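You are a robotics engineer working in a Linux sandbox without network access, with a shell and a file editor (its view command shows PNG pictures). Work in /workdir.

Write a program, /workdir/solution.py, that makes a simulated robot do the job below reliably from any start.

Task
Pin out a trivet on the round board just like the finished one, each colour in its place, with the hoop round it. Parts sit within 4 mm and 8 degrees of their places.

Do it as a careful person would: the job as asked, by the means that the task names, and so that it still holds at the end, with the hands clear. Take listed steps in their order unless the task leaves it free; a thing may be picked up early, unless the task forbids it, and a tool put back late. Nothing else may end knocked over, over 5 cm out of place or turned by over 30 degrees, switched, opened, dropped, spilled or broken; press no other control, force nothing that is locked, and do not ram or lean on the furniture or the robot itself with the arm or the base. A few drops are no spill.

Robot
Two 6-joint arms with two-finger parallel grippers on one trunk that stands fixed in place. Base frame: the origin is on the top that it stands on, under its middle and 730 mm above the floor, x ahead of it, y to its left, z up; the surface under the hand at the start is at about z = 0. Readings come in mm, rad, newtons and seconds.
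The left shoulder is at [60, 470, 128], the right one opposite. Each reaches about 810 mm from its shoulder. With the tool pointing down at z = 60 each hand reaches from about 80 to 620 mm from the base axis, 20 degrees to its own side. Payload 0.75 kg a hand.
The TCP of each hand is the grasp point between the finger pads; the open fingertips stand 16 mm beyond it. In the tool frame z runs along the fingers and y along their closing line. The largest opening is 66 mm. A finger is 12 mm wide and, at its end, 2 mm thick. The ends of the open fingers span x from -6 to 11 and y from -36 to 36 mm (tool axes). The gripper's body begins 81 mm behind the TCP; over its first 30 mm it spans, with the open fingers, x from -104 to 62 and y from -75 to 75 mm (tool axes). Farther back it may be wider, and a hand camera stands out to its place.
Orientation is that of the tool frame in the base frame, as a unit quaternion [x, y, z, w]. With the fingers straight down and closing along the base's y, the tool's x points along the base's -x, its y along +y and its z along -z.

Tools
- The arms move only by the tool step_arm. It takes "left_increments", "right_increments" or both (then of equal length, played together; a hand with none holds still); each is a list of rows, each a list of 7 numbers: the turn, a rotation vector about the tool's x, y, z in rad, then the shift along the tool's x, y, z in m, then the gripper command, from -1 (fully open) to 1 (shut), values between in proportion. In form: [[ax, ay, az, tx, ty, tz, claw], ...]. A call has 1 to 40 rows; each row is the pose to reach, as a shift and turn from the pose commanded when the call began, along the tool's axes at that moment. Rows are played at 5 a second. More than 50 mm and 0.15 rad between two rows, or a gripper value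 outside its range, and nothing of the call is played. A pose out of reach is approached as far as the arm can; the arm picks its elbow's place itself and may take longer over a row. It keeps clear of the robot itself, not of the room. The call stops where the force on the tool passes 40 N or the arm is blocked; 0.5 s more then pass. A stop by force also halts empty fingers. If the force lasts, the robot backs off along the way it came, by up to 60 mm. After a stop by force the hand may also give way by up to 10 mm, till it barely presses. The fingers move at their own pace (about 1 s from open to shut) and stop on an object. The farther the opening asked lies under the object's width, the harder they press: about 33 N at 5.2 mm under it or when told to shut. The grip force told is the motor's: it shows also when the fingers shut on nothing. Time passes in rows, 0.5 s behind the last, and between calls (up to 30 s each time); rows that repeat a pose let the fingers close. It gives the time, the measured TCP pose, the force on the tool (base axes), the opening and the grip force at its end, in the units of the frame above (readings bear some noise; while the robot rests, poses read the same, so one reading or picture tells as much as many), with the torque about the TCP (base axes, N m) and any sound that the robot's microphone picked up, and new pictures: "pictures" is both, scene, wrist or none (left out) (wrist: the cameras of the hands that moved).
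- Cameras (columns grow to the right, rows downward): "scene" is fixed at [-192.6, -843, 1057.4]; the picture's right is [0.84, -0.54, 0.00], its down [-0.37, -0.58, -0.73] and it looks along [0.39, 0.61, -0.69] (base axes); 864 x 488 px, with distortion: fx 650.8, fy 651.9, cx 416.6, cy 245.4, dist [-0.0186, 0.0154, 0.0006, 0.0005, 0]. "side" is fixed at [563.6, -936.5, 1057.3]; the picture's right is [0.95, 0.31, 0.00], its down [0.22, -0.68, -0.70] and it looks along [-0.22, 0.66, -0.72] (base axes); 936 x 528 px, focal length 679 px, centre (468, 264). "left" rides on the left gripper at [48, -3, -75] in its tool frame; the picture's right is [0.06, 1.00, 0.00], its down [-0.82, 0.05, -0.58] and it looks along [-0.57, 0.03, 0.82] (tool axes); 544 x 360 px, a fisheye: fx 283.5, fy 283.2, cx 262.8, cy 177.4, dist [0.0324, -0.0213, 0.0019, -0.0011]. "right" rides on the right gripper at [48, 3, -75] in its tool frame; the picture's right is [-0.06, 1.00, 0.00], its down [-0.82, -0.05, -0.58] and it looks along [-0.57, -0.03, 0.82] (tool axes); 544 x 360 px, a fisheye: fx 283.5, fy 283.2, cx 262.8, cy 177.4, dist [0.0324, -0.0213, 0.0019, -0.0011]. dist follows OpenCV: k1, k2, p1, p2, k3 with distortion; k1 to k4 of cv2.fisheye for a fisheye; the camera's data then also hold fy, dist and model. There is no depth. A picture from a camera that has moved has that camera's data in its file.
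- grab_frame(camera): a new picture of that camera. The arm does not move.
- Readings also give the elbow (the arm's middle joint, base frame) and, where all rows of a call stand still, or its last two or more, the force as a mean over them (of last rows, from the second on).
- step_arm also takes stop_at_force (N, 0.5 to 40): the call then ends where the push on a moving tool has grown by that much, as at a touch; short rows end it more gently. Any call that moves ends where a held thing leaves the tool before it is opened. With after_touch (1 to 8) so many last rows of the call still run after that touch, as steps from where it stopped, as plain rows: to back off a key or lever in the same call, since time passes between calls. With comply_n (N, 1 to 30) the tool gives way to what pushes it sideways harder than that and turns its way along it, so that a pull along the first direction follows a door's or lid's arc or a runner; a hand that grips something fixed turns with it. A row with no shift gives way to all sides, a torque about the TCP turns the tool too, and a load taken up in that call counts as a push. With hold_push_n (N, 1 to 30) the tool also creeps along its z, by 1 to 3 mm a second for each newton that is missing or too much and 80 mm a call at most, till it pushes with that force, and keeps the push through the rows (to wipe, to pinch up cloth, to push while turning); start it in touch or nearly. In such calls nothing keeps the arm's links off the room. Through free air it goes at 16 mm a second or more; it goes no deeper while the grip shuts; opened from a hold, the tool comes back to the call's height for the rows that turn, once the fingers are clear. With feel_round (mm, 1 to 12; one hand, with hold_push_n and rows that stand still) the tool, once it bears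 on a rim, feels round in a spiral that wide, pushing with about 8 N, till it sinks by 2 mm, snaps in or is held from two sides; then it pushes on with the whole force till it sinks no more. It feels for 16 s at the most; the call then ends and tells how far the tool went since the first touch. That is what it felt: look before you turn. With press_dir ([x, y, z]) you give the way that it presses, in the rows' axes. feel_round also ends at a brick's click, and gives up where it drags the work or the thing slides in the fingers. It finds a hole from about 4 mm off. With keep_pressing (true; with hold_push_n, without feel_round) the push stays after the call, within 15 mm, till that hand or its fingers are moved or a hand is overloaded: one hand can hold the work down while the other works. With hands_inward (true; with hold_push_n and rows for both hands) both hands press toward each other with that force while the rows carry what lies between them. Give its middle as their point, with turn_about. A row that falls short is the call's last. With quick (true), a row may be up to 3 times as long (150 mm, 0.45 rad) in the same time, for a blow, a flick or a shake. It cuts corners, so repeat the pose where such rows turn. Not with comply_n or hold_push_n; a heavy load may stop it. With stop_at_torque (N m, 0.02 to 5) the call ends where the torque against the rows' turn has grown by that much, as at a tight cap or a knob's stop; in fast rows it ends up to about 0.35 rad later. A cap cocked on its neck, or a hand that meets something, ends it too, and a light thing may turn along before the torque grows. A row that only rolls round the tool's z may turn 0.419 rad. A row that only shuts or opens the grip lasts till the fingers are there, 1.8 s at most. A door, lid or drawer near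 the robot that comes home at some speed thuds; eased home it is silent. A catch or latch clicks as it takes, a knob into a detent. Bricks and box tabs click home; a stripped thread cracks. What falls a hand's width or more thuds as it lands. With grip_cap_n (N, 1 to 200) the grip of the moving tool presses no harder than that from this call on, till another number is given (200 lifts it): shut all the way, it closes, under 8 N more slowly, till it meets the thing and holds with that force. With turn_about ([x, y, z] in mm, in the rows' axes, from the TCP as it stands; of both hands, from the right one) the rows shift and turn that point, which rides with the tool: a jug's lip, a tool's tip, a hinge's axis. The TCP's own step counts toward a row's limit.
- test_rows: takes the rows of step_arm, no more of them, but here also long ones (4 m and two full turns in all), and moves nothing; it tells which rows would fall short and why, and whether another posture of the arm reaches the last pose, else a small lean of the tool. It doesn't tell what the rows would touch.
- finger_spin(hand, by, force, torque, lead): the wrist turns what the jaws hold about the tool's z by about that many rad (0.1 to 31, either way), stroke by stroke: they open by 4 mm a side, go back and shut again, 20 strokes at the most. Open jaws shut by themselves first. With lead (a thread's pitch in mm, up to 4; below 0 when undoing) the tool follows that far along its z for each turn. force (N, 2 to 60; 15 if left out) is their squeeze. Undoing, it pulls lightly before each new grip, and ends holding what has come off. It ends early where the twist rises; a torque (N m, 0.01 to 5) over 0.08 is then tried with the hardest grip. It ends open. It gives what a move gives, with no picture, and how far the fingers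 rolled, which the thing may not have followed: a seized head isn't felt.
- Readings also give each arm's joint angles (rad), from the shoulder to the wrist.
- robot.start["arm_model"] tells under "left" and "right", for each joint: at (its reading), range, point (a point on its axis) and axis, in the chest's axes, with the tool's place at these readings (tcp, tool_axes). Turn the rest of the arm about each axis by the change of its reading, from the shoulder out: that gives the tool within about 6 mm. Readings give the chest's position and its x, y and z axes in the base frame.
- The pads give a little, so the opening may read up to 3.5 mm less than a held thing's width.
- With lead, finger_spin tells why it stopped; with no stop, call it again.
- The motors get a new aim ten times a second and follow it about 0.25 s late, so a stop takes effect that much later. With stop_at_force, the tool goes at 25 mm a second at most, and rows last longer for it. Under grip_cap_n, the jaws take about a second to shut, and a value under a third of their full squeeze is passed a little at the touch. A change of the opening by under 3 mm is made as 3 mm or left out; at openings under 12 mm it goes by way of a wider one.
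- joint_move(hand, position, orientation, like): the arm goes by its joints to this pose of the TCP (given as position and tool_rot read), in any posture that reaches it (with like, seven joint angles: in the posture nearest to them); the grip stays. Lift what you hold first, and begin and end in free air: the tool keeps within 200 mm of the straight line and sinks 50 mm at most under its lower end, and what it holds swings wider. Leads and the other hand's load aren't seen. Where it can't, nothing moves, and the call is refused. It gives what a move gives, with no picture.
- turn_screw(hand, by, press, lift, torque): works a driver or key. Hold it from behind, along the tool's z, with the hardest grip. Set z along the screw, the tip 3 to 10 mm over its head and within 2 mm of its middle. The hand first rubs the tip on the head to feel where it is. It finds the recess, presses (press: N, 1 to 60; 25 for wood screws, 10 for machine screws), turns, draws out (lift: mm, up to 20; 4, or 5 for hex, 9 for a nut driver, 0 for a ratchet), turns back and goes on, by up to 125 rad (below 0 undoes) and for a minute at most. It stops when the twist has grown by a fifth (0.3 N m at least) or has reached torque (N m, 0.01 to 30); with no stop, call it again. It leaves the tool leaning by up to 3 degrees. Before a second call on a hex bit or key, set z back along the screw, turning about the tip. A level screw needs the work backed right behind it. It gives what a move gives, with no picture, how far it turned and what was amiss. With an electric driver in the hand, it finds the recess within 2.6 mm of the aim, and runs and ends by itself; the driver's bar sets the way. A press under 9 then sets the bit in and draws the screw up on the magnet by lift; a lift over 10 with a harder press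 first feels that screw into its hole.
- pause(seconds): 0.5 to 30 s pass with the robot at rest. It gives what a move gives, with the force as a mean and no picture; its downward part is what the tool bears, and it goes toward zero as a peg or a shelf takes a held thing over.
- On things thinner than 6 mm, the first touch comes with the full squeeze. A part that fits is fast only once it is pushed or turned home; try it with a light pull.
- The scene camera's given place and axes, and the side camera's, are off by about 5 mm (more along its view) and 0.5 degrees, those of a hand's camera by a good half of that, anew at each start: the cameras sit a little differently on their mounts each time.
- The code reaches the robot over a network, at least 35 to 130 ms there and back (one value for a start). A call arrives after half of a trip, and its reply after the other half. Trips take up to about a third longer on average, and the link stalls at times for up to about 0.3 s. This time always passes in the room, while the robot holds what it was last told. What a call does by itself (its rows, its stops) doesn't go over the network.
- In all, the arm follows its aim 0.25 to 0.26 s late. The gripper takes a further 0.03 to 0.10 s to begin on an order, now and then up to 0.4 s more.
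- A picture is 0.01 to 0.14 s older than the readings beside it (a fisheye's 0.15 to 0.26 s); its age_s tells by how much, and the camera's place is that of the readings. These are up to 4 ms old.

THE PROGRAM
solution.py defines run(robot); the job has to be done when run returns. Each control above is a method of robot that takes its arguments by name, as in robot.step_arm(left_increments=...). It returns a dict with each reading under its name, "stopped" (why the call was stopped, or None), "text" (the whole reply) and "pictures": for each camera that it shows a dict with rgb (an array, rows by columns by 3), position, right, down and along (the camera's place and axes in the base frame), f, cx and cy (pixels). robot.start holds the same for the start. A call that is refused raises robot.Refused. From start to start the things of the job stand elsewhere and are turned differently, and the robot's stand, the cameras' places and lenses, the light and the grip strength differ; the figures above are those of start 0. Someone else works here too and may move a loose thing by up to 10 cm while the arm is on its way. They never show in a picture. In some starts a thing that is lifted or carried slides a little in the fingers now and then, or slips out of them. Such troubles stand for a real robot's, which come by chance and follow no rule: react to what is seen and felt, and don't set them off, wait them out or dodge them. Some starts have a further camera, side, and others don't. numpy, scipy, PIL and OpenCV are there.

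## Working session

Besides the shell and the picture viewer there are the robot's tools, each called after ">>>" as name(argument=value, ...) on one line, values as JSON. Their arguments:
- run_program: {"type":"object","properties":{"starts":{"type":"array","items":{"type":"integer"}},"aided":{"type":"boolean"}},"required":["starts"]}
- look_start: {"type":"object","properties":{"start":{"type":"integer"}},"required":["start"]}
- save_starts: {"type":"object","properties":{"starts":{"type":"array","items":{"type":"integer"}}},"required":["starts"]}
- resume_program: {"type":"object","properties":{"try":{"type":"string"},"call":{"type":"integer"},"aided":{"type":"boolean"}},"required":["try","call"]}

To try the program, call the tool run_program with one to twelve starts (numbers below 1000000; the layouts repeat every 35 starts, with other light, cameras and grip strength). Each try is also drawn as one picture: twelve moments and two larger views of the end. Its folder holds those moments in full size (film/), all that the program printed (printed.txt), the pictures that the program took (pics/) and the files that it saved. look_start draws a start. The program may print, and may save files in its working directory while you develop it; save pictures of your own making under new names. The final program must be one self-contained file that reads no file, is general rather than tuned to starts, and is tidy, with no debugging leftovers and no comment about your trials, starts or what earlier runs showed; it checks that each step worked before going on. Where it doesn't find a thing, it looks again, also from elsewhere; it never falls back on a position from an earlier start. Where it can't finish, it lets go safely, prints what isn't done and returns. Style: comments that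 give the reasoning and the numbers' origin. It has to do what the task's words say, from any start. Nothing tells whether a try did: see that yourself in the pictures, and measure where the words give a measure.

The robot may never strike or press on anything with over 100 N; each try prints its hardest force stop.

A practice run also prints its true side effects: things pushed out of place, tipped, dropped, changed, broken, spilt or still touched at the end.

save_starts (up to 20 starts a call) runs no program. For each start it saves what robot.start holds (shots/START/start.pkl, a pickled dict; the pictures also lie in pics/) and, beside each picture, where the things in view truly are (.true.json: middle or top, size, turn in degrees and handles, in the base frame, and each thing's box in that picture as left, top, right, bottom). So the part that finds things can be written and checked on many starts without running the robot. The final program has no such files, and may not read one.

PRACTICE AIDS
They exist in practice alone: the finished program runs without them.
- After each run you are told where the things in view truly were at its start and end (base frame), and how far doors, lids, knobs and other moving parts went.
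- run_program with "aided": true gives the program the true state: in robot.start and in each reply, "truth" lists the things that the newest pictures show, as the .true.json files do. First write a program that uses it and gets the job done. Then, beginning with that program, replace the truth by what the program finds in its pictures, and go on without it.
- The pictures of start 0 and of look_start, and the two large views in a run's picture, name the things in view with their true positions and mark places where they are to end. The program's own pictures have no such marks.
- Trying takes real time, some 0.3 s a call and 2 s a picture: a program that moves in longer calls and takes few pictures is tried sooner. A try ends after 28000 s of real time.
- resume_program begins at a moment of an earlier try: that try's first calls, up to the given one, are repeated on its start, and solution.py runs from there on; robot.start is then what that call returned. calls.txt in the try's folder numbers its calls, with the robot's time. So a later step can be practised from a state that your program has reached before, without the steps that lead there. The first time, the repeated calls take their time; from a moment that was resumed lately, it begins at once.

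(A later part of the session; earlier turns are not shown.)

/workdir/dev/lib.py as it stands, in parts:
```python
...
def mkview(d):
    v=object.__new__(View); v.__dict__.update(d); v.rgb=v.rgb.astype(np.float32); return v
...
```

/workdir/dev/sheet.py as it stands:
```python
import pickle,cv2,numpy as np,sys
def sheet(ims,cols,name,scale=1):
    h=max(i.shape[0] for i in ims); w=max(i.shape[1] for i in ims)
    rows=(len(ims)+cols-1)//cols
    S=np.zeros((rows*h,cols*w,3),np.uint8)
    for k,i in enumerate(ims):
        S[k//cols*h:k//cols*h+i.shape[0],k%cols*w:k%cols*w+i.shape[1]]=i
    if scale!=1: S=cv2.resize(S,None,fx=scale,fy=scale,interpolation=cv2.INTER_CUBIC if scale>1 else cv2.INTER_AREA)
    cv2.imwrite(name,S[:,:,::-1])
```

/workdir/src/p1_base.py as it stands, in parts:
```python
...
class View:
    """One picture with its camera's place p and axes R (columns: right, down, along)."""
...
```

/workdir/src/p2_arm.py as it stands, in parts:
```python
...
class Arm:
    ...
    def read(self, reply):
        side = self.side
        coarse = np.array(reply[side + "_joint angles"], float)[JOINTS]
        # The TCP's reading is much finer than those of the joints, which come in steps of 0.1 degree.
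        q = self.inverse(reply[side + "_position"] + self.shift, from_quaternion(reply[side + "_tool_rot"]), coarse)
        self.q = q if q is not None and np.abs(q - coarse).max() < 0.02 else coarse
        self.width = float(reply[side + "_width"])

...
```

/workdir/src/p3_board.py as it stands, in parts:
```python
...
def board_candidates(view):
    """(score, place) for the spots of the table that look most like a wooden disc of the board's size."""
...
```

```bash
cd /workdir; cat src/p5_room.py; cat dev/logwrap.py dev/build.py dev/lib.py dev/replay.py
```

```text
# ---------------------------------------------------------------- the finished trivet on its stand

# The stand's make, measured in hand camera pictures: the card's lean and the height of the trivet's middle.
CARD_LEAN, SAMPLE_HEIGHT = 57.7 * DEG, 106.0
# The stand's side view as (distance behind the trivet's middle, height); it is 240 mm wide.
STAND_SIDE, STAND_HALF_WIDTH = np.array([[-68, 0], [-68, 14], [66, 228], [88, 230], [120, 10], [120, 0]]), 121.0
KINDS = [ROSETTE] * 7 + [BEAD] * 6      # what goes on each pin


class Stand:
    """The middle of the finished trivet, the way its card leans away, and how far off that place may be."""

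    def __init__(self, middle, yaw, margin):
        self.middle, self.yaw, self.margin = middle, yaw, margin
        # The card's axes answer to the board's: up the card is away from the robot, as a worker would compare them.
        self.R = rot([0, 0, yaw]) @ rot([0, -CARD_LEAN, 0])

    def outline(self):
        side = np.array([[x, 0, z] for x, z in STAND_SIDE])
        local = np.vstack([side + [0, y, 0] for y in np.linspace(-STAND_HALF_WIDTH, STAND_HALF_WIDTH, 7)])
        return self.middle * [1, 1, 0] + local @ rot([0, 0, self.yaw]).T

    def pattern(self, view):
        """The colour on each pin, None where it does not show."""
        return [Part(kind, None, self.middle + self.R @ (pin + UP * (kind.half - HOOP.half)), self.R[:, 2]).colour_seen(view)
                for kind, pin in zip(KINDS, PINS)]


def find_stand(view, margin):
    """The stand as this view shows it; None if it does not show."""
    rgb = view.visible()
    r, g, b = np.moveaxis(np.log(rgb + 20), -1, 0)
    image = np.clip(np.dstack([stripes(view), (r - g - 0.3) / 0.2, (g - np.maximum(r, b) - 0.05) / 0.15,
                               (warmth(rgb) - 0.05) / 0.1]), 0, 1)
    along = np.linspace(-1, 1, 12)[:, None] * [0, 112, 0]

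    def shown(poses, local, channel):
        """The channel's mean over the last axis of points given in the card's axes, for poses (x, y, z, yaw)."""
        c, s = np.cos(poses[:, 3:]), np.sin(poses[:, 3:])
        x, y, z = (local.reshape(-1, 3) @ rot([0, -CARD_LEAN, 0]).T).T
        P = poses[:, None, :3] + np.stack([c * x - s * y, s * x + c * y, 0 * c + z], -1)
        values = np.nan_to_num(sample(image[..., channel], view.project(P)), nan=0.2)
        return values.reshape(-1, *local.shape[:-1]).mean(-1)

    def score(poses):
        """A ring of stripes on a plain card, red rosettes and green beads inside it, and a wooden lip below."""
        hoop = shown(poses, ring(89.5, 3, 24), 0) - shown(poses, ring(105, -7.5, 24), 0)
        red = np.sort(shown(poses, PINS[1:7, None] + ring(22, -2, 8), 1), 1)[:, -2:].mean(1)
        green = np.sort(shown(poses, PINS[7:, None] + ring(5, 3, 4), 2), 1)[:, -3:].mean(1)
        lip = shown(poses, along + [-115, 0, -1], 3) - shown(poses, along + [-104, 0, -7.5], 3)
        return hoop + 0.5 * (red + green + lip) - 0.1 * ((poses[:, 2] - SAMPLE_HEIGHT) / margin * 2) ** 2

    grid = block((150, -500, -48), (740, 500, 48), 8)
    poses = np.column_stack([grid[:, :2], np.full(len(grid), SAMPLE_HEIGHT), grid[:, 2] * DEG])
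    poses = np.vstack([some[shown(some, PINS[1:7], 1) > 0.25] for some in np.array_split(poses, 8)])[:30000]
    if len(poses) == 0:
        return None
    best = poses[score(poses).argmax()]
    for step in (4, 4, 3, 2, 2, 1, 1):
        poses = best + step * np.array(list(itertools.product((-1, 0, 1), repeat=4))) * [1, 1, 1, DEG]
        best = poses[score(poses).argmax()]
    stand = Stand(best[:3], best[3], margin); stand.score = score(best[None])[0]
    return stand if stand.score > .5 else None


# ---------------------------------------------------------------- keeping clear

def block(low, high, step):
    axes = [np.linspace(a, b, int(np.ceil((b - a) / step)) + 1) for a, b in zip(low, high)]
    return np.stack(np.meshgrid(*axes), -1).reshape(-1, 3)


# The hand in tool axes, within the stated bounds and as the fixed cameras show it: rail, bracket, camera, wrist.
HAND = np.vstack([block((-24, -76, -111), (24, 76, -78), 16), block((-106, -26, -140), (-24, 26, -81), 16),
                  block((24, -16, -111), (64, 16, -68), 16), block((-35, -35, -235), (35, 35, -111), 24)])


def hand_points(opening):
    knuckle = block((-22, opening / 2, -78), (22, opening / 2 + 36, -34), 15)
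    return np.vstack([HAND, knuckle, knuckle * [1, -1, 1]])


def finger_points(shut, opening):
    """All that the two fingers fill between these two openings, in tool axes; they are wedges."""
    up, x, y = block((0, 0, 0), (1, 1, 1), 0.125).T
    up = up ** 1.5
    finger = np.column_stack([-1.6 - 18 * up + x * (9.8 + 28 * up),
                              shut / 2 + y * ((opening - shut) / 2 + 2.2 + 22 * up), TIP - 50 * up])
    return np.vstack([finger, finger * [1, -1, 1]])


class Heights:
    """How high things reach over each spot of the table."""
    CELL, CORNER, SHAPE = 2.0, np.array([-260.0, -720.0]), (540, 720)

    def __init__(self, top=None):
        # The table counts as 1 mm lower than it is: the soft arm may brush it with its fingertips.
        self.top = np.full(self.SHAPE, -1, np.float32) if top is None else top.copy()
        self.widened = {}

    @classmethod
    def places(cls):
        return np.moveaxis(np.indices(cls.SHAPE), 0, -1) * cls.CELL + cls.CORNER

    def cells(self, P):
        index = np.clip(((P[..., :2] - self.CORNER) / self.CELL).round().astype(int), 0, np.array(self.SHAPE) - 1)
        return index[..., 0], index[..., 1]

    def post(self, centre, radius, top):
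        near = block(centre * [1, 1, 0] - [radius, radius, 0], centre * [1, 1, 0] + [radius, radius, 0], self.CELL / 2)
        cells = self.cells(near[norm((near - centre)[:, :2]) <= radius])
        self.top[cells] = np.maximum(self.top[cells], top)

    def add_part(self, part):
        shares = [1] if part.kind is HOOP else np.linspace(0, 1, int(part.kind.radius))
        P = part.points(np.vstack([ring(r * share, z, int(4 * r)) for r, z in part.kind.section for share in shares]))
        np.maximum.at(self.top, self.cells(P), P[:, 2] + 0.5)

    def add_stand(self, stand):
        x, y = np.moveaxis((self.places() - stand.middle[:2]) @ rot([0, 0, stand.yaw])[:2, :2], -1, 0)
        x = x - np.clip(x - STAND_SIDE[2, 0], -stand.margin, stand.margin)
        top = np.interp(x, *STAND_SIDE[1:-1].T, left=-1, right=-1)
        self.top = np.maximum(self.top, np.where(np.abs(y) < STAND_HALF_WIDTH + stand.margin, top, -1).astype(np.float32))

    def gap(self, P, margin):
        """The least height of these points above anything that comes within margin of them sideways."""
        if margin not in self.widened:
            size = 2 * int(round(margin / self.CELL)) + 1
            self.widened[margin] = cv2.dilate(self.top, cv2.getStructuringElement(cv2.MORPH_ELLIPSE, (size, size)))
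        return (P[..., 2] - self.widened[margin][self.cells(P)]).min()


def forearm_points(arm, q):
    """The underside of the forearm, which is about 70 mm thick."""
    elbow, _, wrist = arm.frames(q)[2][2:5]
    across = unit(np.cross(wrist - elbow, UP))
    return np.vstack([np.linspace(elbow, wrist, 14) + across * y - 35 * UP for y in (-35, 0, 35)])
import pickle,time
class Tap:
    """dev only: records every call"""
    def __init__(s,robot): s._r=robot; s.start=robot.start; s.Refused=robot.Refused; s.log=[('start',{},robot.start)]; s.notes=[]; s.truth=robot.start.get('truth')
    def __getattr__(s,n):
        f=getattr(s._r,n)
        def call(**kw):
            try: r=f(**kw)
            except s.Refused as e: s.log.append((n,kw,{'refused':str(e)})); raise
            s.log.append((n,kw,r))
            if 'truth' in r and r.get('pictures'): s.truth=r['truth']
            return r
        return call
    def note(s,tag,**kw):
        if 'view' in kw: kw['view']={k:(v.astype(np.uint8) if k=='rgb' else v.copy() if k=='hidden' else v) for k,v in kw['view'].__dict__.items()}
        s.notes.append((len(s.log)-1,tag,kw))
    def save(s): pickle.dump((s.log,s.notes),open('log.pkl','wb'))
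import sys,glob
parts=sys.argv[1:]
src=''.join(open(f'/workdir/{p}').read() for p in parts)
open('/workdir/solution.py','w').write(src)
from scipy.optimize import least_squares
import sys,pickle,time,glob,json,os; sys.path.insert(0,'/workdir/dev')
from sheet import sheet
for f in sorted(glob.glob('/workdir/src/p[1-9]*.py')): exec(compile(open(f).read(),f,'exec'))
np.set_printoptions(precision=2,suppress=True,linewidth=200)
def mkview(d):
    v=object.__new__(View); v.__dict__.update(d); v.rgb=v.rgb.astype(np.float32); return v
def crop(v,P,size=200,k=2,im=None):
    im=v.rgb if im is None else im
    u=v.project(P); M=np.array([[k,0,size*k/2-k*u[0]],[0,k,size*k/2-k*u[1]]])
    return np.clip(cv2.warpAffine(im,M,(size*k,size*k),flags=cv2.INTER_CUBIC),0,255).astype(np.uint8)
import pickle,numpy as np
class Done(BaseException): pass
class Fake:
    class Refused(Exception): pass
    def __init__(s,path,check=True):
        s.log,s.notes=pickle.load(open(path,'rb')); s.start=s.log[0][2]; s.i=0; s.check=check; s.off=None
    def __getattr__(s,n):
        def call(**kw):
            s.i+=1
            if s.i>=len(s.log): raise Done('end of log')
            m,k0,r=s.log[s.i]
            if m!=n or set(k0)!=set(kw): raise Done(f'diverged at {s.i}: {n} {list(kw)} vs {m} {list(k0)}')
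            for k in kw:
                if 'incr' in k and s.off is None and (len(kw[k])!=len(k0[k]) or np.abs(np.array(kw[k])-k0[k]).max()>1e-3): s.off=s.i; print('rows differ from call',s.i)
            if 'refused' in r: raise s.Refused(r['refused'])
            return r
        return call
```

```bash
cd /workdir; cat dev/exp3.py; echo ------; cat dev/exp4.py; echo -----; cat dev/explib2.py; ls runs; cat shots/0/pics/000_scene.true.json | head -c 3500
```

```text
np.set_printoptions(precision=2,suppress=True,linewidth=200)
def park(arm):
    sg=np.sign(arm.shoulder[1]); p,R=arm.pose()
    sw(arm,np.array([260,sg*480,220.]),pointing(0))
def sw(arm,p,R,look=False): return arm.follow(arm.swing(arm.joints(),arm.posture(p,R)),look)
def sight(arm,board,view,first):
    b=Board(board.centre,board.yaw)
    if first:
        c=min(board_candidates(view),key=lambda s:norm(s[1]-board.centre)); b.centre=c[1].copy()
    view,_=b.locate_camera(view,(25,15),(15,3*DEG))
    b.yaw+=b.turn_seen(view)
    view,n=b.locate_camera(view,(10,5,3,3),(15,5*DEG))
    T=rot([0,0,b.yaw])
    return n,(view.q,T.T@(view.p-b.centre),T.T@view.R)
CAL=[(0,0,0,210),(50,10,0,140),(50,30,10,110),(0,30,-10,170),(-50,25,0,100),(-50,-5,10,150),(0,10,-10,80),(15,-10,0,110)]
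def cal(t,arm,board,sights):
    az=bearing(board.centre-arm.shoulder); sg=np.sign(arm.shoulder[1])
    for yaw,tilt,roll,d in CAL:
        R=pointing(az-sg*yaw*DEG*(1 if yaw>0 else .6),tilt*DEG,roll*DEG); p=board.centre-R@unit([-.4,0,.9])*d
        if arm.posture(p,R) is None: print('skip',yaw,tilt); continue
        v=sw(arm,p,R,True)
        n,s=sight(arm,board,v,not sights[arm])
        if n>=6: sights[arm].append(s)
        rms=calibrate(sights,board)
        print(arm.side,n,f'{rms:.2f}',board.centre,f'{board.yaw/DEG:.2f}',arm.offsets/DEG,arm.mount[0],'err',arm.pose()[0]-p)
        t.note('cal',view=v)
def above(arm,z):
    p,R=arm.pose(); return (np.r_[p[:2],z],R)
def truth(t,name,near):
    c=[x for x in t.truth if name in x['name']]
    if not c: return None
    x=min(c,key=lambda x:norm(np.array(x['centre'])-near)); return x
def tr(t,name,near):
    x=truth(t,name,near); return x and (x['centre'],x['tilt'])
def carry(t,arm,board,name,kind,c,R,pin,bare,depth,opening,off=(0,0,0)):
    g=np.array([3,0,depth]); half={'rosette':3,'bead':7.5}[kind]
    sw(arm,np.r_[(c-R@g)[:2],110],R); arm.grip(opening)
    v=arm.go(c-R@g+UP*45,R,look=True)
    c1,a1,n,res=xfit(kind,c,UP,v,np.eye(3),[5,5,2,.02,.02,.02],(14,8,4,3)); t.note('rest',view=v,name=name,c=c1,truth=truth(t,name,c)); print(name,'truth',c,'seen',c1,n,f'{res:.2f}')
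    arm.go(c1-R@g+UP*18,R); arm.settle(g,c1+UP*16,1,2); v=arm.look()
    c1,a1,n,res=xfit(kind,c1,UP,v,np.eye(3),[5,5,2,.02,.02,.02]); t.note('rest',view=v,name=name,c=c1,truth=truth(t,name,c)); print('  seen',c1,n,f'{res:.2f}')
    arm.nudge(g,c1+UP*1); arm.settle(g,c1,.8,.8); print('  at',arm.place_of(g)-c1)
    v=arm.grip(0,look=True); p,Rt=arm.pose(); hold=(Rt.T@(c1-p),Rt.T@UP); print('  width',arm.width,'hold',hold[0],tr(t,name,c)); t.note('held',view=v,name=name,hold=hold,truth=truth(t,name,c))
    arm.nudge(g,c1+UP*14)
    def held(v,hold):
        p,Rt=v.tool; c,a,n,res=xfit(kind,p+Rt@hold[0],Rt@hold[1],v,Rt,[2,2,2,.03,.06,.03]); hold=(Rt.T@(c-p),Rt.T@a)
        t.note('held',view=v,name=name,hold=hold,truth=truth(t,name,c)); print('  hold',hold[0],hold[1],n,f'{res:.2f}',c,tr(t,name,c),arm.width); return hold
    v=arm.go(*above(arm,100),look=True); hold=held(v,hold)
    foot=board.world(PINS[pin]); pt=hold[0]-hold[1]*half
    sw(arm,foot+UP*70-R@pt,R); v=arm.go(foot+UP*40-R@pt,R,look=True)
    shift=np.zeros(3)
    for h in (25,24):
        hold=held(v,hold); pt=hold[0]-hold[1]*half; p,Rt=v.tool; v.cover(p+Rt@hold[0]+SHAPE[kind]@turn_between(UP,Rt@hold[1]).T,3)
        for k in range(13):
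            if k not in bare: v.cover(board.world(PINS[k])+SHAPE['rosette' if k<7 else 'bead']+UP*(3 if k<7 else 7.5),3)
        v2,n=board.locate_camera(v,(5,3),(1,.25*DEG),bare); shift=v.p+v.R@(v2.R.T@(foot+UP*20-v2.p))-foot-UP*20
        print('  shift',shift,n,'now',arm.place_of(pt)-foot-shift)
        if h==25:
            ok=arm.settle(pt,foot+shift+off+UP*h); v=arm.look()
    for h in (15,8):
        v=arm.nudge(pt,foot+shift+off+UP*h,look=True); print('  down',h,arm.place_of(pt)-foot-shift,t.log[-1][2][arm.side+'_contact_force']); held(v,hold)
    v=arm.grip(arm.width+9,look=True); print('  released',tr(t,name,foot),foot)
    arm.nudge(pt,foot+UP*30); v=arm.go(*above(arm,100),look=True); t.note('placed',view=v,name=name,c=foot+UP*half,truth=truth(t,name,foot)); print('  placed',tr(t,name,foot))
    bare.remove(pin)
def run(robot):
    t=Tap(robot)
    try:
        T0=t.truth; L,Rt=Arm(t,'left'),Arm(t,'right')
        park(Rt); park(L)
        r=t.grab_frame(camera='scene'); T0=T0+[x for x in t.truth if x not in T0]
        board=Board(board_candidates(View(r['pictures']['scene']))[0][1]); print(board.centre)
        sights={L:[],Rt:[]}
        cal(t,Rt,board,sights); park(Rt); cal(t,L,board,sights)
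        t.note('calib',board=(board.centre,board.yaw),L=(L.offsets,L.mount),R=(Rt.offsets,Rt.mount))
        # touch test
        R=pointing(-60*DEG); spot=board.world(np.array([0,30,0.])); L.grip(0); tip=np.array([3,0,16.])
        sw(L,spot+UP*70,R); L.go(spot+UP*26,R); L.settle(tip,spot+UP*5); z=[]
        for k in range(12):
            L.nudge(tip,L.place_of(tip)*[0,0,1]+spot*[1,1,0]-UP*1.2); z.append(L.place_of(tip)[2]-spot[2])
        print('touch',np.array(z),t.log[-1][2]['left_contact_force']); t.note('touch',view=L.look())
        L.go(*above(L,100))
        bare=list(range(13))
        for name,near,pin,yaw,off in (('red rosette',[222,256,25],3,-30,(0,0,0)),('black rosette',[310,212,25],1,-110,(1.5,0,0)),('cream rosette',[222,344,25],5,-40,(0,0,0)),('striped rosette',[398,344,25],0,-60,(0,2.5,0))):
            x=min([x for x in T0 if x['name']==name],key=lambda x:norm(np.array(x['centre'])-near))
            carry(t,L,board,name,'rosette',np.array(x['centre'],float),pointing(yaw*DEG,10*DEG),pin,bare,10.,66,np.array(off))
        park(L)
        for name,near,pin,yaw in (('green bead',[256,-270,8],10,30),('cream bead',[144,-56,8],11,60)):
            x=min([x for x in T0 if x['name']==name],key=lambda x:norm(np.array(x['centre'])-near))
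            carry(t,Rt,board,name,'bead',np.array(x['centre'],float),pointing(yaw*DEG,10*DEG),pin,bare,12.,40)
    finally: t.save()
------
np.set_printoptions(precision=2,suppress=True,linewidth=200)
def park(arm):
    sg=np.sign(arm.shoulder[1]); p,R=arm.pose()
    sw(arm,np.array([260,sg*480,220.]),pointing(0))
def sw(arm,p,R,look=False): return arm.follow(arm.swing(arm.joints(),arm.posture(p,R)),look)
def sight(arm,board,view,first):
    b=Board(board.centre,board.yaw)
    if first:
        c=min(board_candidates(view),key=lambda s:norm(s[1]-board.centre)); b.centre=c[1].copy()
    view,_=b.locate_camera(view,(25,15),(15,3*DEG))
    b.yaw+=b.turn_seen(view)
    view,n=b.locate_camera(view,(10,5,3,3),(15,5*DEG))
    T=rot([0,0,b.yaw])
    return n,(view.q,T.T@(view.p-b.centre),T.T@view.R)
CAL=[(0,0,0,210),(50,10,0,140),(50,30,10,110),(0,30,-10,170),(-50,25,0,100),(-50,-5,10,150),(0,10,-10,80),(15,-10,0,110)]
def cal(t,arm,board,sights):
    az=bearing(board.centre-arm.shoulder); sg=np.sign(arm.shoulder[1])
    for yaw,tilt,roll,d in CAL:
        R=pointing(az-sg*yaw*DEG*(1 if yaw>0 else .6),tilt*DEG,roll*DEG); p=board.centre-R@unit([-.4,0,.9])*d
        if arm.posture(p,R) is None: print('skip',yaw,tilt); continue
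        v=sw(arm,p,R,True)
        n,s=sight(arm,board,v,not sights[arm])
        if n>=6: sights[arm].append(s)
        rms=calibrate(sights,board)
        if d==110 and yaw==15: print(arm.side,n,f'{rms:.2f}',board.centre,f'{board.yaw/DEG:.2f}',arm.offsets/DEG,arm.mount[0],'err',arm.pose()[0]-p)
        t.note('cal',view=v,side=arm.side)
def above(arm,z):
    p,R=arm.pose(); return (np.r_[p[:2],z],R)
def truth(t,name,near):
    c=[x for x in t.truth if name in x['name']]
    if not c: return None
    x=min(c,key=lambda x:norm(np.array(x['centre'])-near)); return x
def tr(t,name,near):
    x=truth(t,name,near); return x and (x['centre'],x['tilt'])

def shot(t,arm,p,R,tag,**kw):
    q=arm.posture(p,R)
    if q is None: print('unreachable',tag,p); return None
    path=arm.swing(arm.joints(),q)
    p0,R0=arm.forward(arm.aim); p1,R1=arm.forward(q-arm.offsets)
    v=arm.follow(path,True); t.note(tag,view=v,side=arm.side,**kw); return v
def azi(arm,p): return bearing(p-arm.shoulder)
def run(robot):
    t=Tap(robot)
    try:
        T0=list(t.truth); L,Rt=Arm(t,'left'),Arm(t,'right')
        park(Rt); park(L)
        r=t.grab_frame(camera='scene'); T0+=[x for x in t.truth if x not in T0]
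        board=Board(board_candidates(View(r['pictures']['scene']))[0][1])
        sights={L:[],Rt:[]}
        for arm in (Rt,L):
            cal(t,arm,board,sights); sg=-np.sign(arm.shoulder[1])
            for az,r_,z,tilt in ((70,380,300,-5),(40,400,300,-5),(10,400,300,-5),(0,200,300,-10),(55,200,300,0),(105,220,300,-10),(62,220,130,20),(50,330,110,25),(75,300,200,5)):
                if arm is L and az in(10,0): continue
                shot(t,arm,arm.shoulder*[1,1,0]+heading(sg*az*DEG)*r_+UP*z,pointing(sg*az*DEG,tilt*DEG),'survey')
                T0+=[x for x in t.truth if not any(y['name']==x['name'] and norm(np.array(x['centre'])-y['centre'])<8 for y in T0)]
            st=np.array([x for x in T0 if 'finished' in x['name']][0]['centre'],float)
            for yaw,tilt in ((sg*15,25),(sg*35,35)):
                R=pointing(yaw*DEG,tilt*DEG); shot(t,arm,st-R@unit([-.36,0,.93])*260,R,'stand')
            park(arm)
        t.note('calib',board=(board.centre,board.yaw),L=(L.offsets,L.mount),R=(Rt.offsets,Rt.mount),T0=T0)
        for x in T0:
            c=np.array(x['centre'],float)
            if 'rosette' in x['name'] and (c[1]>330 or 'cream' in x['name'] or c[1]<260):
                R=pointing(azi(L,c)-.3,10*DEG); shot(t,L,c-R@[3,0,10]+UP*35,R,'rest',truth=x)
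        park(L); n=0
        for x in T0:
            c=np.array(x['centre'],float)
            if 'hoop' in x['name']:
                R=pointing(azi(Rt,c),0); shot(t,Rt,c-R@unit([-.3,0,.95])*200,R,'rest',truth=x)
                for sg in(1,-1): shot(t,Rt,c+sg*R[:,1]*89.5+UP*50,R,'rest',truth=x)
                park(Rt)
            if 'bead' not in x['name'] or norm(c[:2])<170 or norm(c[:2]-st[:2])<260 or not 200<norm(c[:2]-Rt.shoulder[:2])<540: continue
            R=pointing(azi(Rt,c),10*DEG); g=np.array([3,0,10.])
            shot(t,Rt,c-R@g+UP*110,R,'rest',truth=x); Rt.grip(40); shot(t,Rt,c-R@g+UP*45,R,'rest',truth=x)
            if x['tilt']>5 or c[2]>10 or n>=2: Rt.grip(66); Rt.go(*above(Rt,130)); continue
            n+=1; c[2]=7.5
            c1,_,_,_=xfit('bead',c,UP,Rt.look(),np.eye(3),[5,5,.1,.01,.01,.01],(14,8,4,3))
            Rt.go(c1-R@g+UP*5,R); Rt.settle(g,c1,.8,.8); t.note('rest',view=Rt.look(),side='right',truth=x)
            def held(v): t.note('held',view=v,side='right',truth=truth(t,x['name'],Rt.pose()[0]),c1=c1)
            held(Rt.grip(0,True)); held(Rt.go(*above(Rt,90),look=True)); print(x['name'],c,c1,Rt.width)
            foot=board.world(PINS[10+n]); sw(Rt,foot+UP*80,R); held(Rt.go(foot+UP*47,R,look=True))
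            if n==1:
                for rows in (1,4,12):
                    E=[]
                    for k in range(5):
                        Rt.nudge(g,foot+UP*60); Rt.nudge(g,foot+UP*52)
                        for j in range(3):
                            goal=Rt.place_of(g)-UP*4; Rt.nudge(g,goal,rows=rows); E.append(Rt.place_of(g)-goal)
                    print('rows',rows,'mean',np.mean(E,0),'sd',np.std(E,0),'max',norm(np.array(E)[:,:2]).max())
            Rt.go(foot+UP*80,R); held(sw(Rt,c1-R@g+UP*80,R,True)); Rt.go(c1-R@g+UP*5,R); Rt.settle(g,c1+UP,2,1); Rt.grip(30); Rt.go(*above(Rt,130)); Rt.grip(66)
    finally: t.save()
-----
import numpy as np, pickle, time, os
DOWN=np.diag([-1.,1,-1])
def ori(yaw=0,tilt=0,roll=0):
    return Rot.from_euler('ZYX',[yaw,-tilt,roll],degrees=True).as_matrix()@DOWN
class Ex:
    def __init__(s,robot):
        s.r=robot; s.last=robot.start; s.log=[('start',{},robot.start)]; s.claw={'left':-1,'right':-1}
        s.K={h:Kin(robot.start,h) for h in s.claw}
        s.cmd={h:s.pose(h) for h in s.claw}
    def pose(s,h):
        return np.array(s.last[h+'_position']),Rot.from_quat(s.last[h+'_tool_rot']).as_matrix()
    def q(s,h): return np.array(s.last[h+'_joint angles'])[J6]
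    def qc(s,h): return s.K[h].ik(*s.cmd[h],s.q(h))
    def play(s,h,poses,tag='',claw=None,**kw):
        if claw is not None: s.claw[h]=claw
        p0,R0=s.cmd[h]
        rows=[[*map(float,lg(R0.T@R)),*map(float,R0.T@(p-p0)/1000),float(s.claw[h])] for p,R in poses]
        t=time.time()
        s.last=s.r.step_arm(**{h+'_increments':rows},**kw)
        s.cmd[h]=poses[-1]
        s.log.append((tag,dict(h=h,rows=rows,qc=s.qc(h),cmd=s.cmd[h],**kw),s.last))
        p,R=s.pose(h)
        ex=[k for k in s.last if 'reach' in k]
        print(f"{len(s.log)-1} {tag} {h} t={s.last['time_s']} p={p} qc-q={np.round((s.qc(h)-s.q(h))*1000,1)} F={s.last[h+'_contact_force']} w={s.last[h+'_width']} gf={s.last[h+'_gripper_force']} stop={s.last['stopped']} {ex} wall={time.time()-t:.1f}")
        return s.last
    def go(s,h,p,R=None,step=30,hold=1,tag='',**kw):
        p0,R0=s.cmd[h]; p=np.array(p,float)
        if R is None: R=R0
        w=lg(R0.T@R)
        n=int(max(1,np.ceil(np.linalg.norm(p-p0)/step),np.ceil(np.linalg.norm(w)/0.12)))
        P=[(p0+(p-p0)*k/n,R0@rv(w*k/n)) for k in range(1,n+1)]
        return s.play(h,P+P[-1:]*hold,tag=tag or f'go{np.round(p,1).tolist()}',**kw)
    def dq(s,h,d,hold=0,tag='',**kw):
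        P=[s.K[h].fk(s.qc(h)+np.array(d))]
        return s.play(h,P+P*hold,tag=tag,**kw)
    def save(s,name='log.pkl'):
        pickle.dump(s.log,open(name,'wb'))
003_start7
004_start0
005_start0
005_start7
006_start0
007_start0
008_start109
008_start17
008_start20
008_start7
{"time_s": 0.0, "things": [{"name": "striped rosette", "centre": [398.0, 344.0, 25.0], "size": [55.0, 55.0, 6.0], "yaw": 90.0, "tilt": 0, "foot_top_z": [22.0, 28.0], "box": [350, 176, 362, 189]}, {"name": "cream rosette", "centre": [222.0, 344.0, 25.0], "size": [55.0, 55.0, 6.0], "yaw": 90.0, "tilt": 0, "foot_top_z": [22.0, 28.0], "box": [287, 199, 309, 214]}, {"name": "red rosette", "centre": [222.0, 256.0, 25.0], "size": [55.0, 55.0, 6.0], "yaw": 90.0, "tilt": 0, "foot_top_z": [22.0, 28.0], "box": [302, 218, 326, 235]}, {"name": "black rosette", "centre": [310.0, 388.0, 25.0], "size": [55.0, 55.0, 6.0], "yaw": 90.0, "tilt": 0, "foot_top_z": [22.0, 28.0], "box": [312, 178, 333, 192]}, {"name": "cream rosette", "centre": [398.0, 256.0, 25.0], "size": [55.0, 55.0, 6.0], "yaw": 99.0, "tilt": 0, "foot_top_z": [22.0, 28.0], "box": [367, 196, 376, 209]}, {"name": "red rosette", "centre": [310.0, 300.0, 25.0], "size": [55.0, 55.0, 6.0], "yaw": 90.0, "tilt": 0, "foot_top_z": [22.0, 28.0], "box": [327, 196, 350, 211]}, {"name": "black rosette", "centre": [310.0, 212.0, 25.0], "size": [55.0, 55.0, 6.0], "yaw": 90.0, "tilt": 0, "foot_top_z": [22.0, 28.0], "box": [343, 215, 367, 232]}, {"name": "green bead", "centre": [132.0, -230.0, 8.0], "size": [18.0, 19.0, 15.0], "yaw": -6.0, "tilt": 0, "foot_top_z": [0.0, 15.0], "box": [380, 391, 390, 402]}, {"name": "cream bead", "centre": [144.0, -56.0, 8.0], "size": [18.0, 19.0, 15.0], "yaw": -158.0, "tilt": 0, "foot_top_z": [0.0, 15.0], "box": [342, 327, 352, 337]},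 {"name": "green bead", "centre": [274.0, -117.0, 8.0], "size": [18.0, 19.0, 15.0], "yaw": 129.0, "tilt": 0, "foot_top_z": [0.0, 15.0]}, {"name": "cream bead", "centre": [14.0, -81.0, 8.0], "size": [18.0, 19.0, 15.0], "yaw": -123.0, "tilt": 0, "foot_top_z": [0.0, 15.0], "box": [288, 364, 299, 375]}, {"name": "green bead", "centre": [256.0, -270.0, 8.0], "size": [18.0, 19.0, 15.0], "yaw": 85.0, "tilt": 0, "foot_top_z": [0.0, 15.0], "box": [447, 376, 457, 387]}, {"name": "cream bead", "centre": [91.0, -231.0, 8.0], "size": [18.0, 19.0, 15.0], "yaw": 117.0, "tilt": 0, "foot_top_z": [0.0, 15.0], "box": [361, 401, 372, 413]}, {"name": "striped border hoop", "centre": [481.0, -249.0, 8.0], "size": [184.0, 184.0, 15.0], "yaw": -158.0, "tilt": 0, "foot_top_z": [0.0, 15.0], "box": [491, 290, 582, 364]}, {"name": "finished trivet", "centre": [568.0, 86.0, 114.0], "size": [240.0, 185.0, 228.0], "yaw": -84.0, "tilt": 0, "foot_top_z": [0.0, 228.0], "box": [415, 113, 539, 266]}]}
```

View /workdir/start0/pics/000_scene.png

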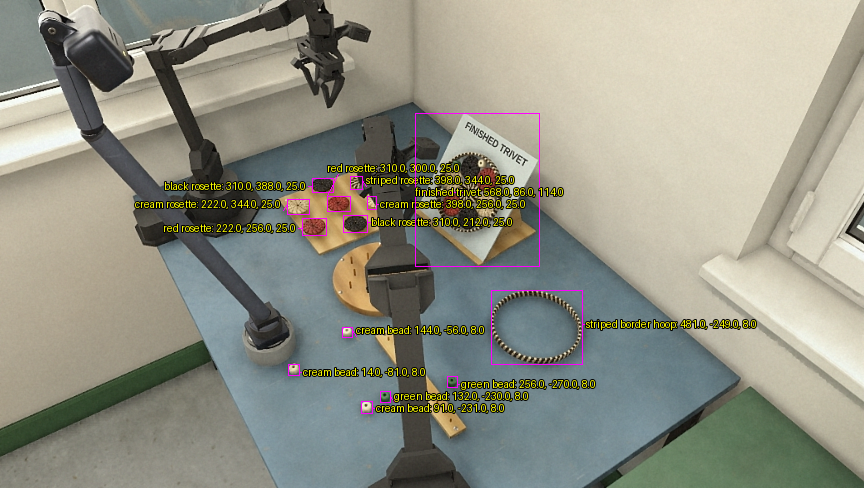

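>>> look_start(start=20)

```text
time_s: 0.0
left_position: [368.4, 364.4, 268.4]
left_tool_rot: [0.0, 1.0, 0.003, -0.005]
left_contact_force: [0.3, 0.5, -0.5]
left_ft_torque: [0.0, 0.02, -0.04]
left_width: 65.9
left_gripper_force: 0.0
left_joint angles: [0.332, -0.096, 0.0, 1.546, -0.002, 1.703, 0.33]
left_elbow: [89.0, 460.0, 432.0]
right_position: [395.5, -469.2, 203.5]
right_tool_rot: [0.001, 1.0, 0.001, -0.007]
right_contact_force: [0.2, -0.4, -0.1]
right_ft_torque: [-0.01, 0.0, 0.0]
right_width: 65.9
right_gripper_force: 0.1
right_joint angles: [0.002, -0.066, 0.0, 1.73, 0.002, 1.491, 0.002]
right_elbow: [100.1, -470.0, 431.0]
chest position: [-0.0, -0.0, 128.0]
chest axes: [[1.0, 0.0, 0.0], [0.0, 1.0, 0.0], [0.0, 0.0, 1.0]]
pictures: runs/009_start20/pics/000_scene.png, runs/009_start20/pics/000_right.png, runs/009_start20/pics/000_left.png, runs/009_start20/pics/000_side.png
```

View /workdir/runs/009_start20/pics/000_side.png

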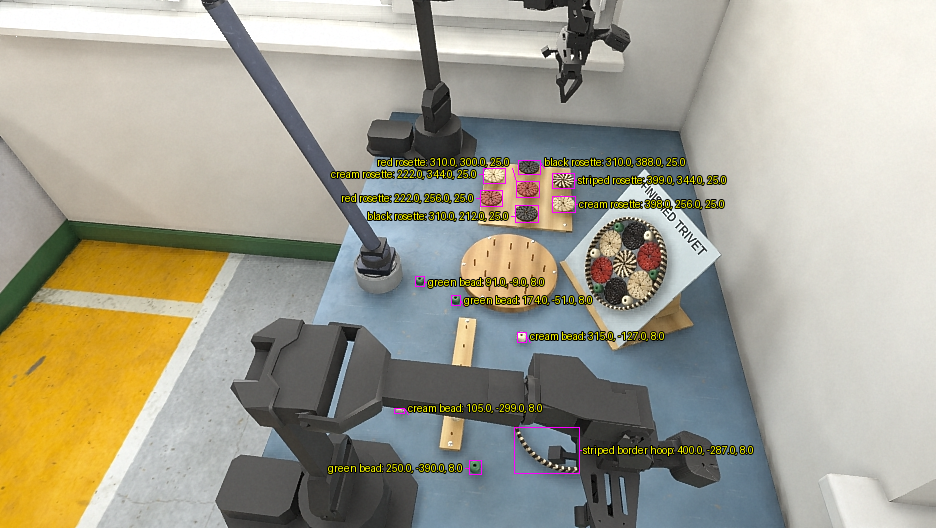

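View /workdir/runs/009_start20/pics/000_scene.png

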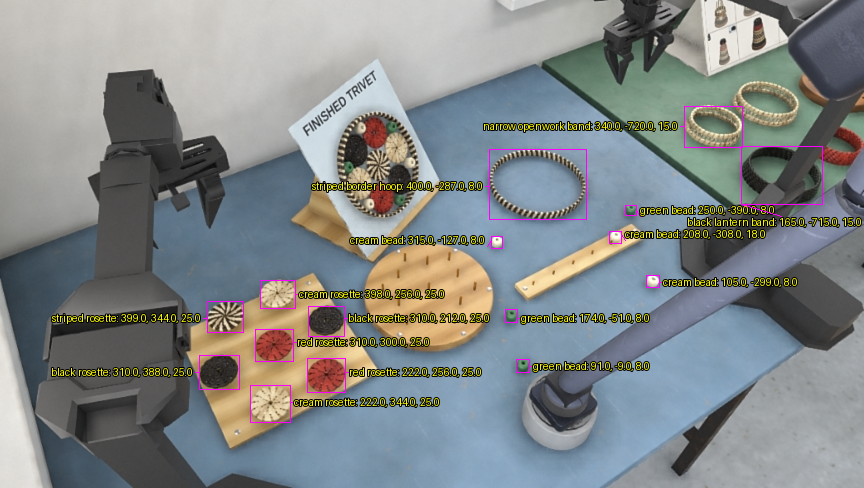

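```bash
cd /workdir; ls runs/008_start20 runs/008_start20/film; ls runs/*.png runs/*/*.png 2>/dev/null | head -20; cat runs/008_start20/printed.txt | head -20
```

```text
runs/008_start20:
calls.txt
film
film.png
log.pkl
pics
printed.txt
solution.py

runs/008_start20/film:
00_0s.png
01_25s.png
02_45s.png
03_73s.png
04_95s.png
05_126s.png
06_151s.png
07_193s.png
08_231s.png
09_289s.png
10_340s.png
11_410s.png
runs/004_start0/film.png
runs/005_start0/film.png
runs/005_start7/film.png
runs/006_start0/film.png
runs/007_start0/film.png
runs/008_start109/film.png
runs/008_start17/film.png
runs/008_start20/film.png
runs/008_start7/film.png
right 12 0.38 [275.27  35.78  16.43] -0.13 [ 0.5  -0.02  0.5  -2.35  1.11 -0.37] [ 50.32   5.61 -80.01] err [0.57 1.77 0.38]
left 12 0.36 [277.34  35.8   17.16] -0.62 [ 1.36  0.34 -0.29 -1.34 -0.98  2.08] [ 50.35  -0.71 -77.71] err [ 1.63 -0.03 -1.11]
green bead [174.  -51.    7.5] [171.79 -53.79   7.43] 17.3
rows 1 mean [0.24 0.34 0.18] sd [0.42 0.61 0.92] max 2.0595049676389605
rows 4 mean [0.29 0.36 0.3 ] sd [0.42 0.5  1.02] max 1.322048535105163
rows 12 mean [0.26 0.35 0.15] sd [0.57 0.41 0.86] max 1.3231700610931887
green bead [ 250.  -390.     7.5] [ 245.01 -392.28    7.48] 17.6
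```

View /workdir/runs/007_start0/film.png

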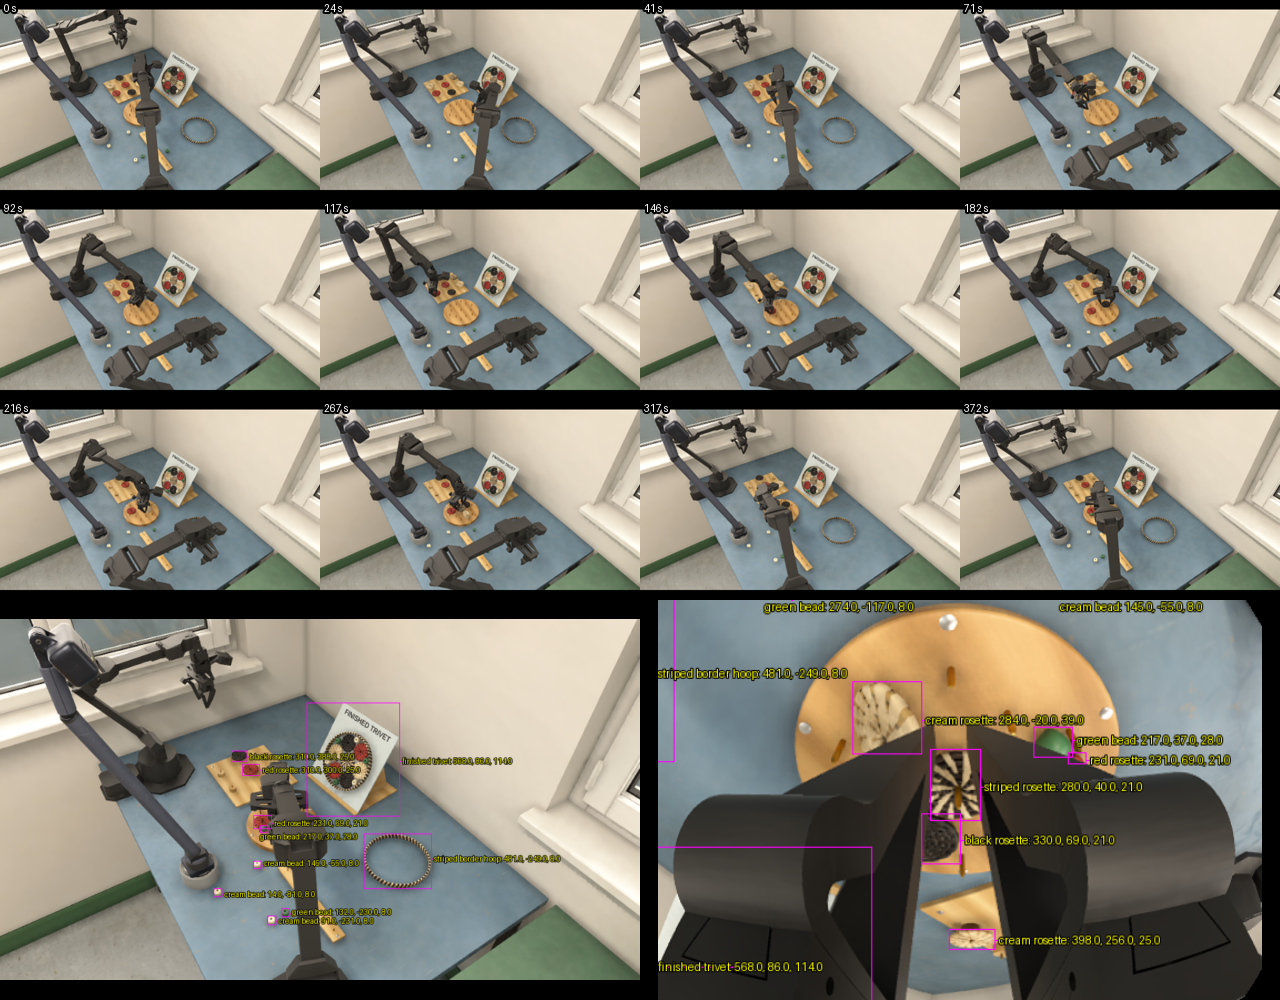

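```bash
cd /workdir; df -h . | tail -1; ls runs/008_start20/pics | head -8; python - <<'E'
import sys; sys.path.insert(0,'dev')
exec(open('dev/lib.py').read())
from PIL import Image
log,notes=pickle.load(open('runs/008_start20/log.pkl','rb'))
print(np.array(log[0][2]['arm_model']['right']['range']))
k=[i for i,l in enumerate(log) if l[2].get('pictures')][:4]; print(k,[list(log[i][2]['pictures']) for i in k])
fs=sorted(glob.glob('runs/008_start20/pics/*_right.png')); print(fs[:3])
print(np.abs(np.array(Image.open(fs[1]).convert('RGB')).astype(int)-log[k[2]][2]['pictures']['right']['rgb']).max())
for s in (17,20,7,109):
    log,notes=pickle.load(open(f'runs/008_start{s}/log.pkl','rb'))
    v=View(log[3][2]['pictures']['scene']); print(s,[(round(a,2),b[:2]) for a,b in board_candidates(v)])
    print('  wrist',[[round(a,2) for a,b in board_candidates(mkview(n[2]['view']))] for n in notes if n[1] in('cal','survey')][:12])
E
cat dev/recal.py
```

```text
/dev/vda        252G  2.8G   79G   4% /
000_left.json
000_left.png
000_right.json
000_right.png
000_scene.json
000_scene.png
000_side.json
000_side.png
[[-3.05  3.05]
 [-1.82  1.22]
 [ 0.    0.  ]
 [ 0.03  3.11]
 [-3.05  3.05]
 [-1.83  2.2 ]
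 [-3.05  3.05]]
[0, 3, 4, 5] [['scene', 'right', 'left', 'side'], ['scene'], ['right'], ['right']]
['runs/008_start20/pics/000_right.png', 'runs/008_start20/pics/004_right.png', 'runs/008_start20/pics/006_right.png']
0
17 [(0.99, array([335.,  30.])), (0.49, array([365., 260.]))]
  wrist [[0.75, 0.41], [0.6, 0.38], [0.35, 0.27], [0.63, 0.33], [0.68, 0.22], [0.66, 0.25], [0.61, 0.34], [0.79, 0.52], [0.53, 0.29], [0.59, 0.23], [0.48, 0.21], [0.94, 0.49]]
20 [(0.96, array([275.,  50.])), (0.44, array([305., 280.]))]
  wrist [[0.86, 0.42], [0.69, 0.41], [0.38, 0.27], [0.69, 0.42], [0.64, 0.25], [0.74, 0.34], [0.61, 0.47], [0.7, 0.49], [0.92, 0.51], [0.6, 0.28], [0.39, 0.21], [0.61, 0.22]]
7 [(0.99, array([285.,  45.])), (0.4, array([340., 280.]))]
  wrist [[0.85, 0.36], [0.68, 0.29], [0.43, 0.23], [0.7, 0.33], [0.63, 0.27], [0.77, 0.36], [0.59, 0.35], [0.69, 0.35], [0.91, 0.45], [0.58, 0.26], [0.37, 0.19], [0.49, 0.22]]
109 [(0.99, array([265.,  40.])), (0.52, array([295., 275.]))]
  wrist [[0.86, 0.37], [0.59, 0.29], [0.24, 0.21], [0.66, 0.34], [0.63, 0.26], [0.77, 0.32], [0.59, 0.39], [0.68, 0.36], [0.91, 0.49], [0.47, 0.23], [0.24, 0.22], [0.42, 0.21]]
exec(open('dev/lib.py').read())
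class R: pass
OUT={}
for run in sorted(glob.glob('runs/008_*')):
    log,notes=pickle.load(open(run+'/log.pkl','rb')); r=R(); r.start=log[0][2]
    c=[n[2] for n in notes if n[1]=='calib'][0]; board=Board(*c['board']); board.centre[2]=18; arms={}
    t=time.time()
    for side,key in(('left','L'),('right','R')):
        a=arms[side]=Arm(r,side); a.offsets,a.mount=c[key]
        for i,tag,kw in notes:
            if tag in('cal','survey') and kw['side']==side:
                v=mkview(kw['view']); v.p,v.R=a.camera_pose(*a.forward(v.q+a.offsets))
                w,n=board.locate_camera(v,(10,5,3,3),(8,1.5*DEG))
                if n>=7: a.sights.append(Sight(w,board))
    calibrate(arms.values(),board)
    V=[]
    for i,tag,kw in notes:
        if 'view' in kw:
            a=arms[kw['side']]; rep=log[i][2]
            if 'left_position' in rep: a.read(rep)
            else: a.read(log[i-1][2])
            v=a.view(rep); d=dict(v.__dict__,rgb=v.rgb.astype(np.uint8),width=a.width)
            V.append(dict(kw,tag=tag,view=d,all=rep.get('truth')))
    OUT[run[9:]]=dict(V=V,board=(board.centre,board.yaw),T0=c['T0'],mount={s:a.mount for s,a in arms.items()})
    print(run,board.centre,f'{board.yaw/DEG:.2f}',*[f'{a.shift} {a.mount[0]} {np.sqrt(np.mean([s.misfit(a,board)**2 for s in a.sights])):.2f}' for a in arms.values()],f'{time.time()-t:.1f}')
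pickle.dump(OUT,open('dev/O.pkl','wb'))
```

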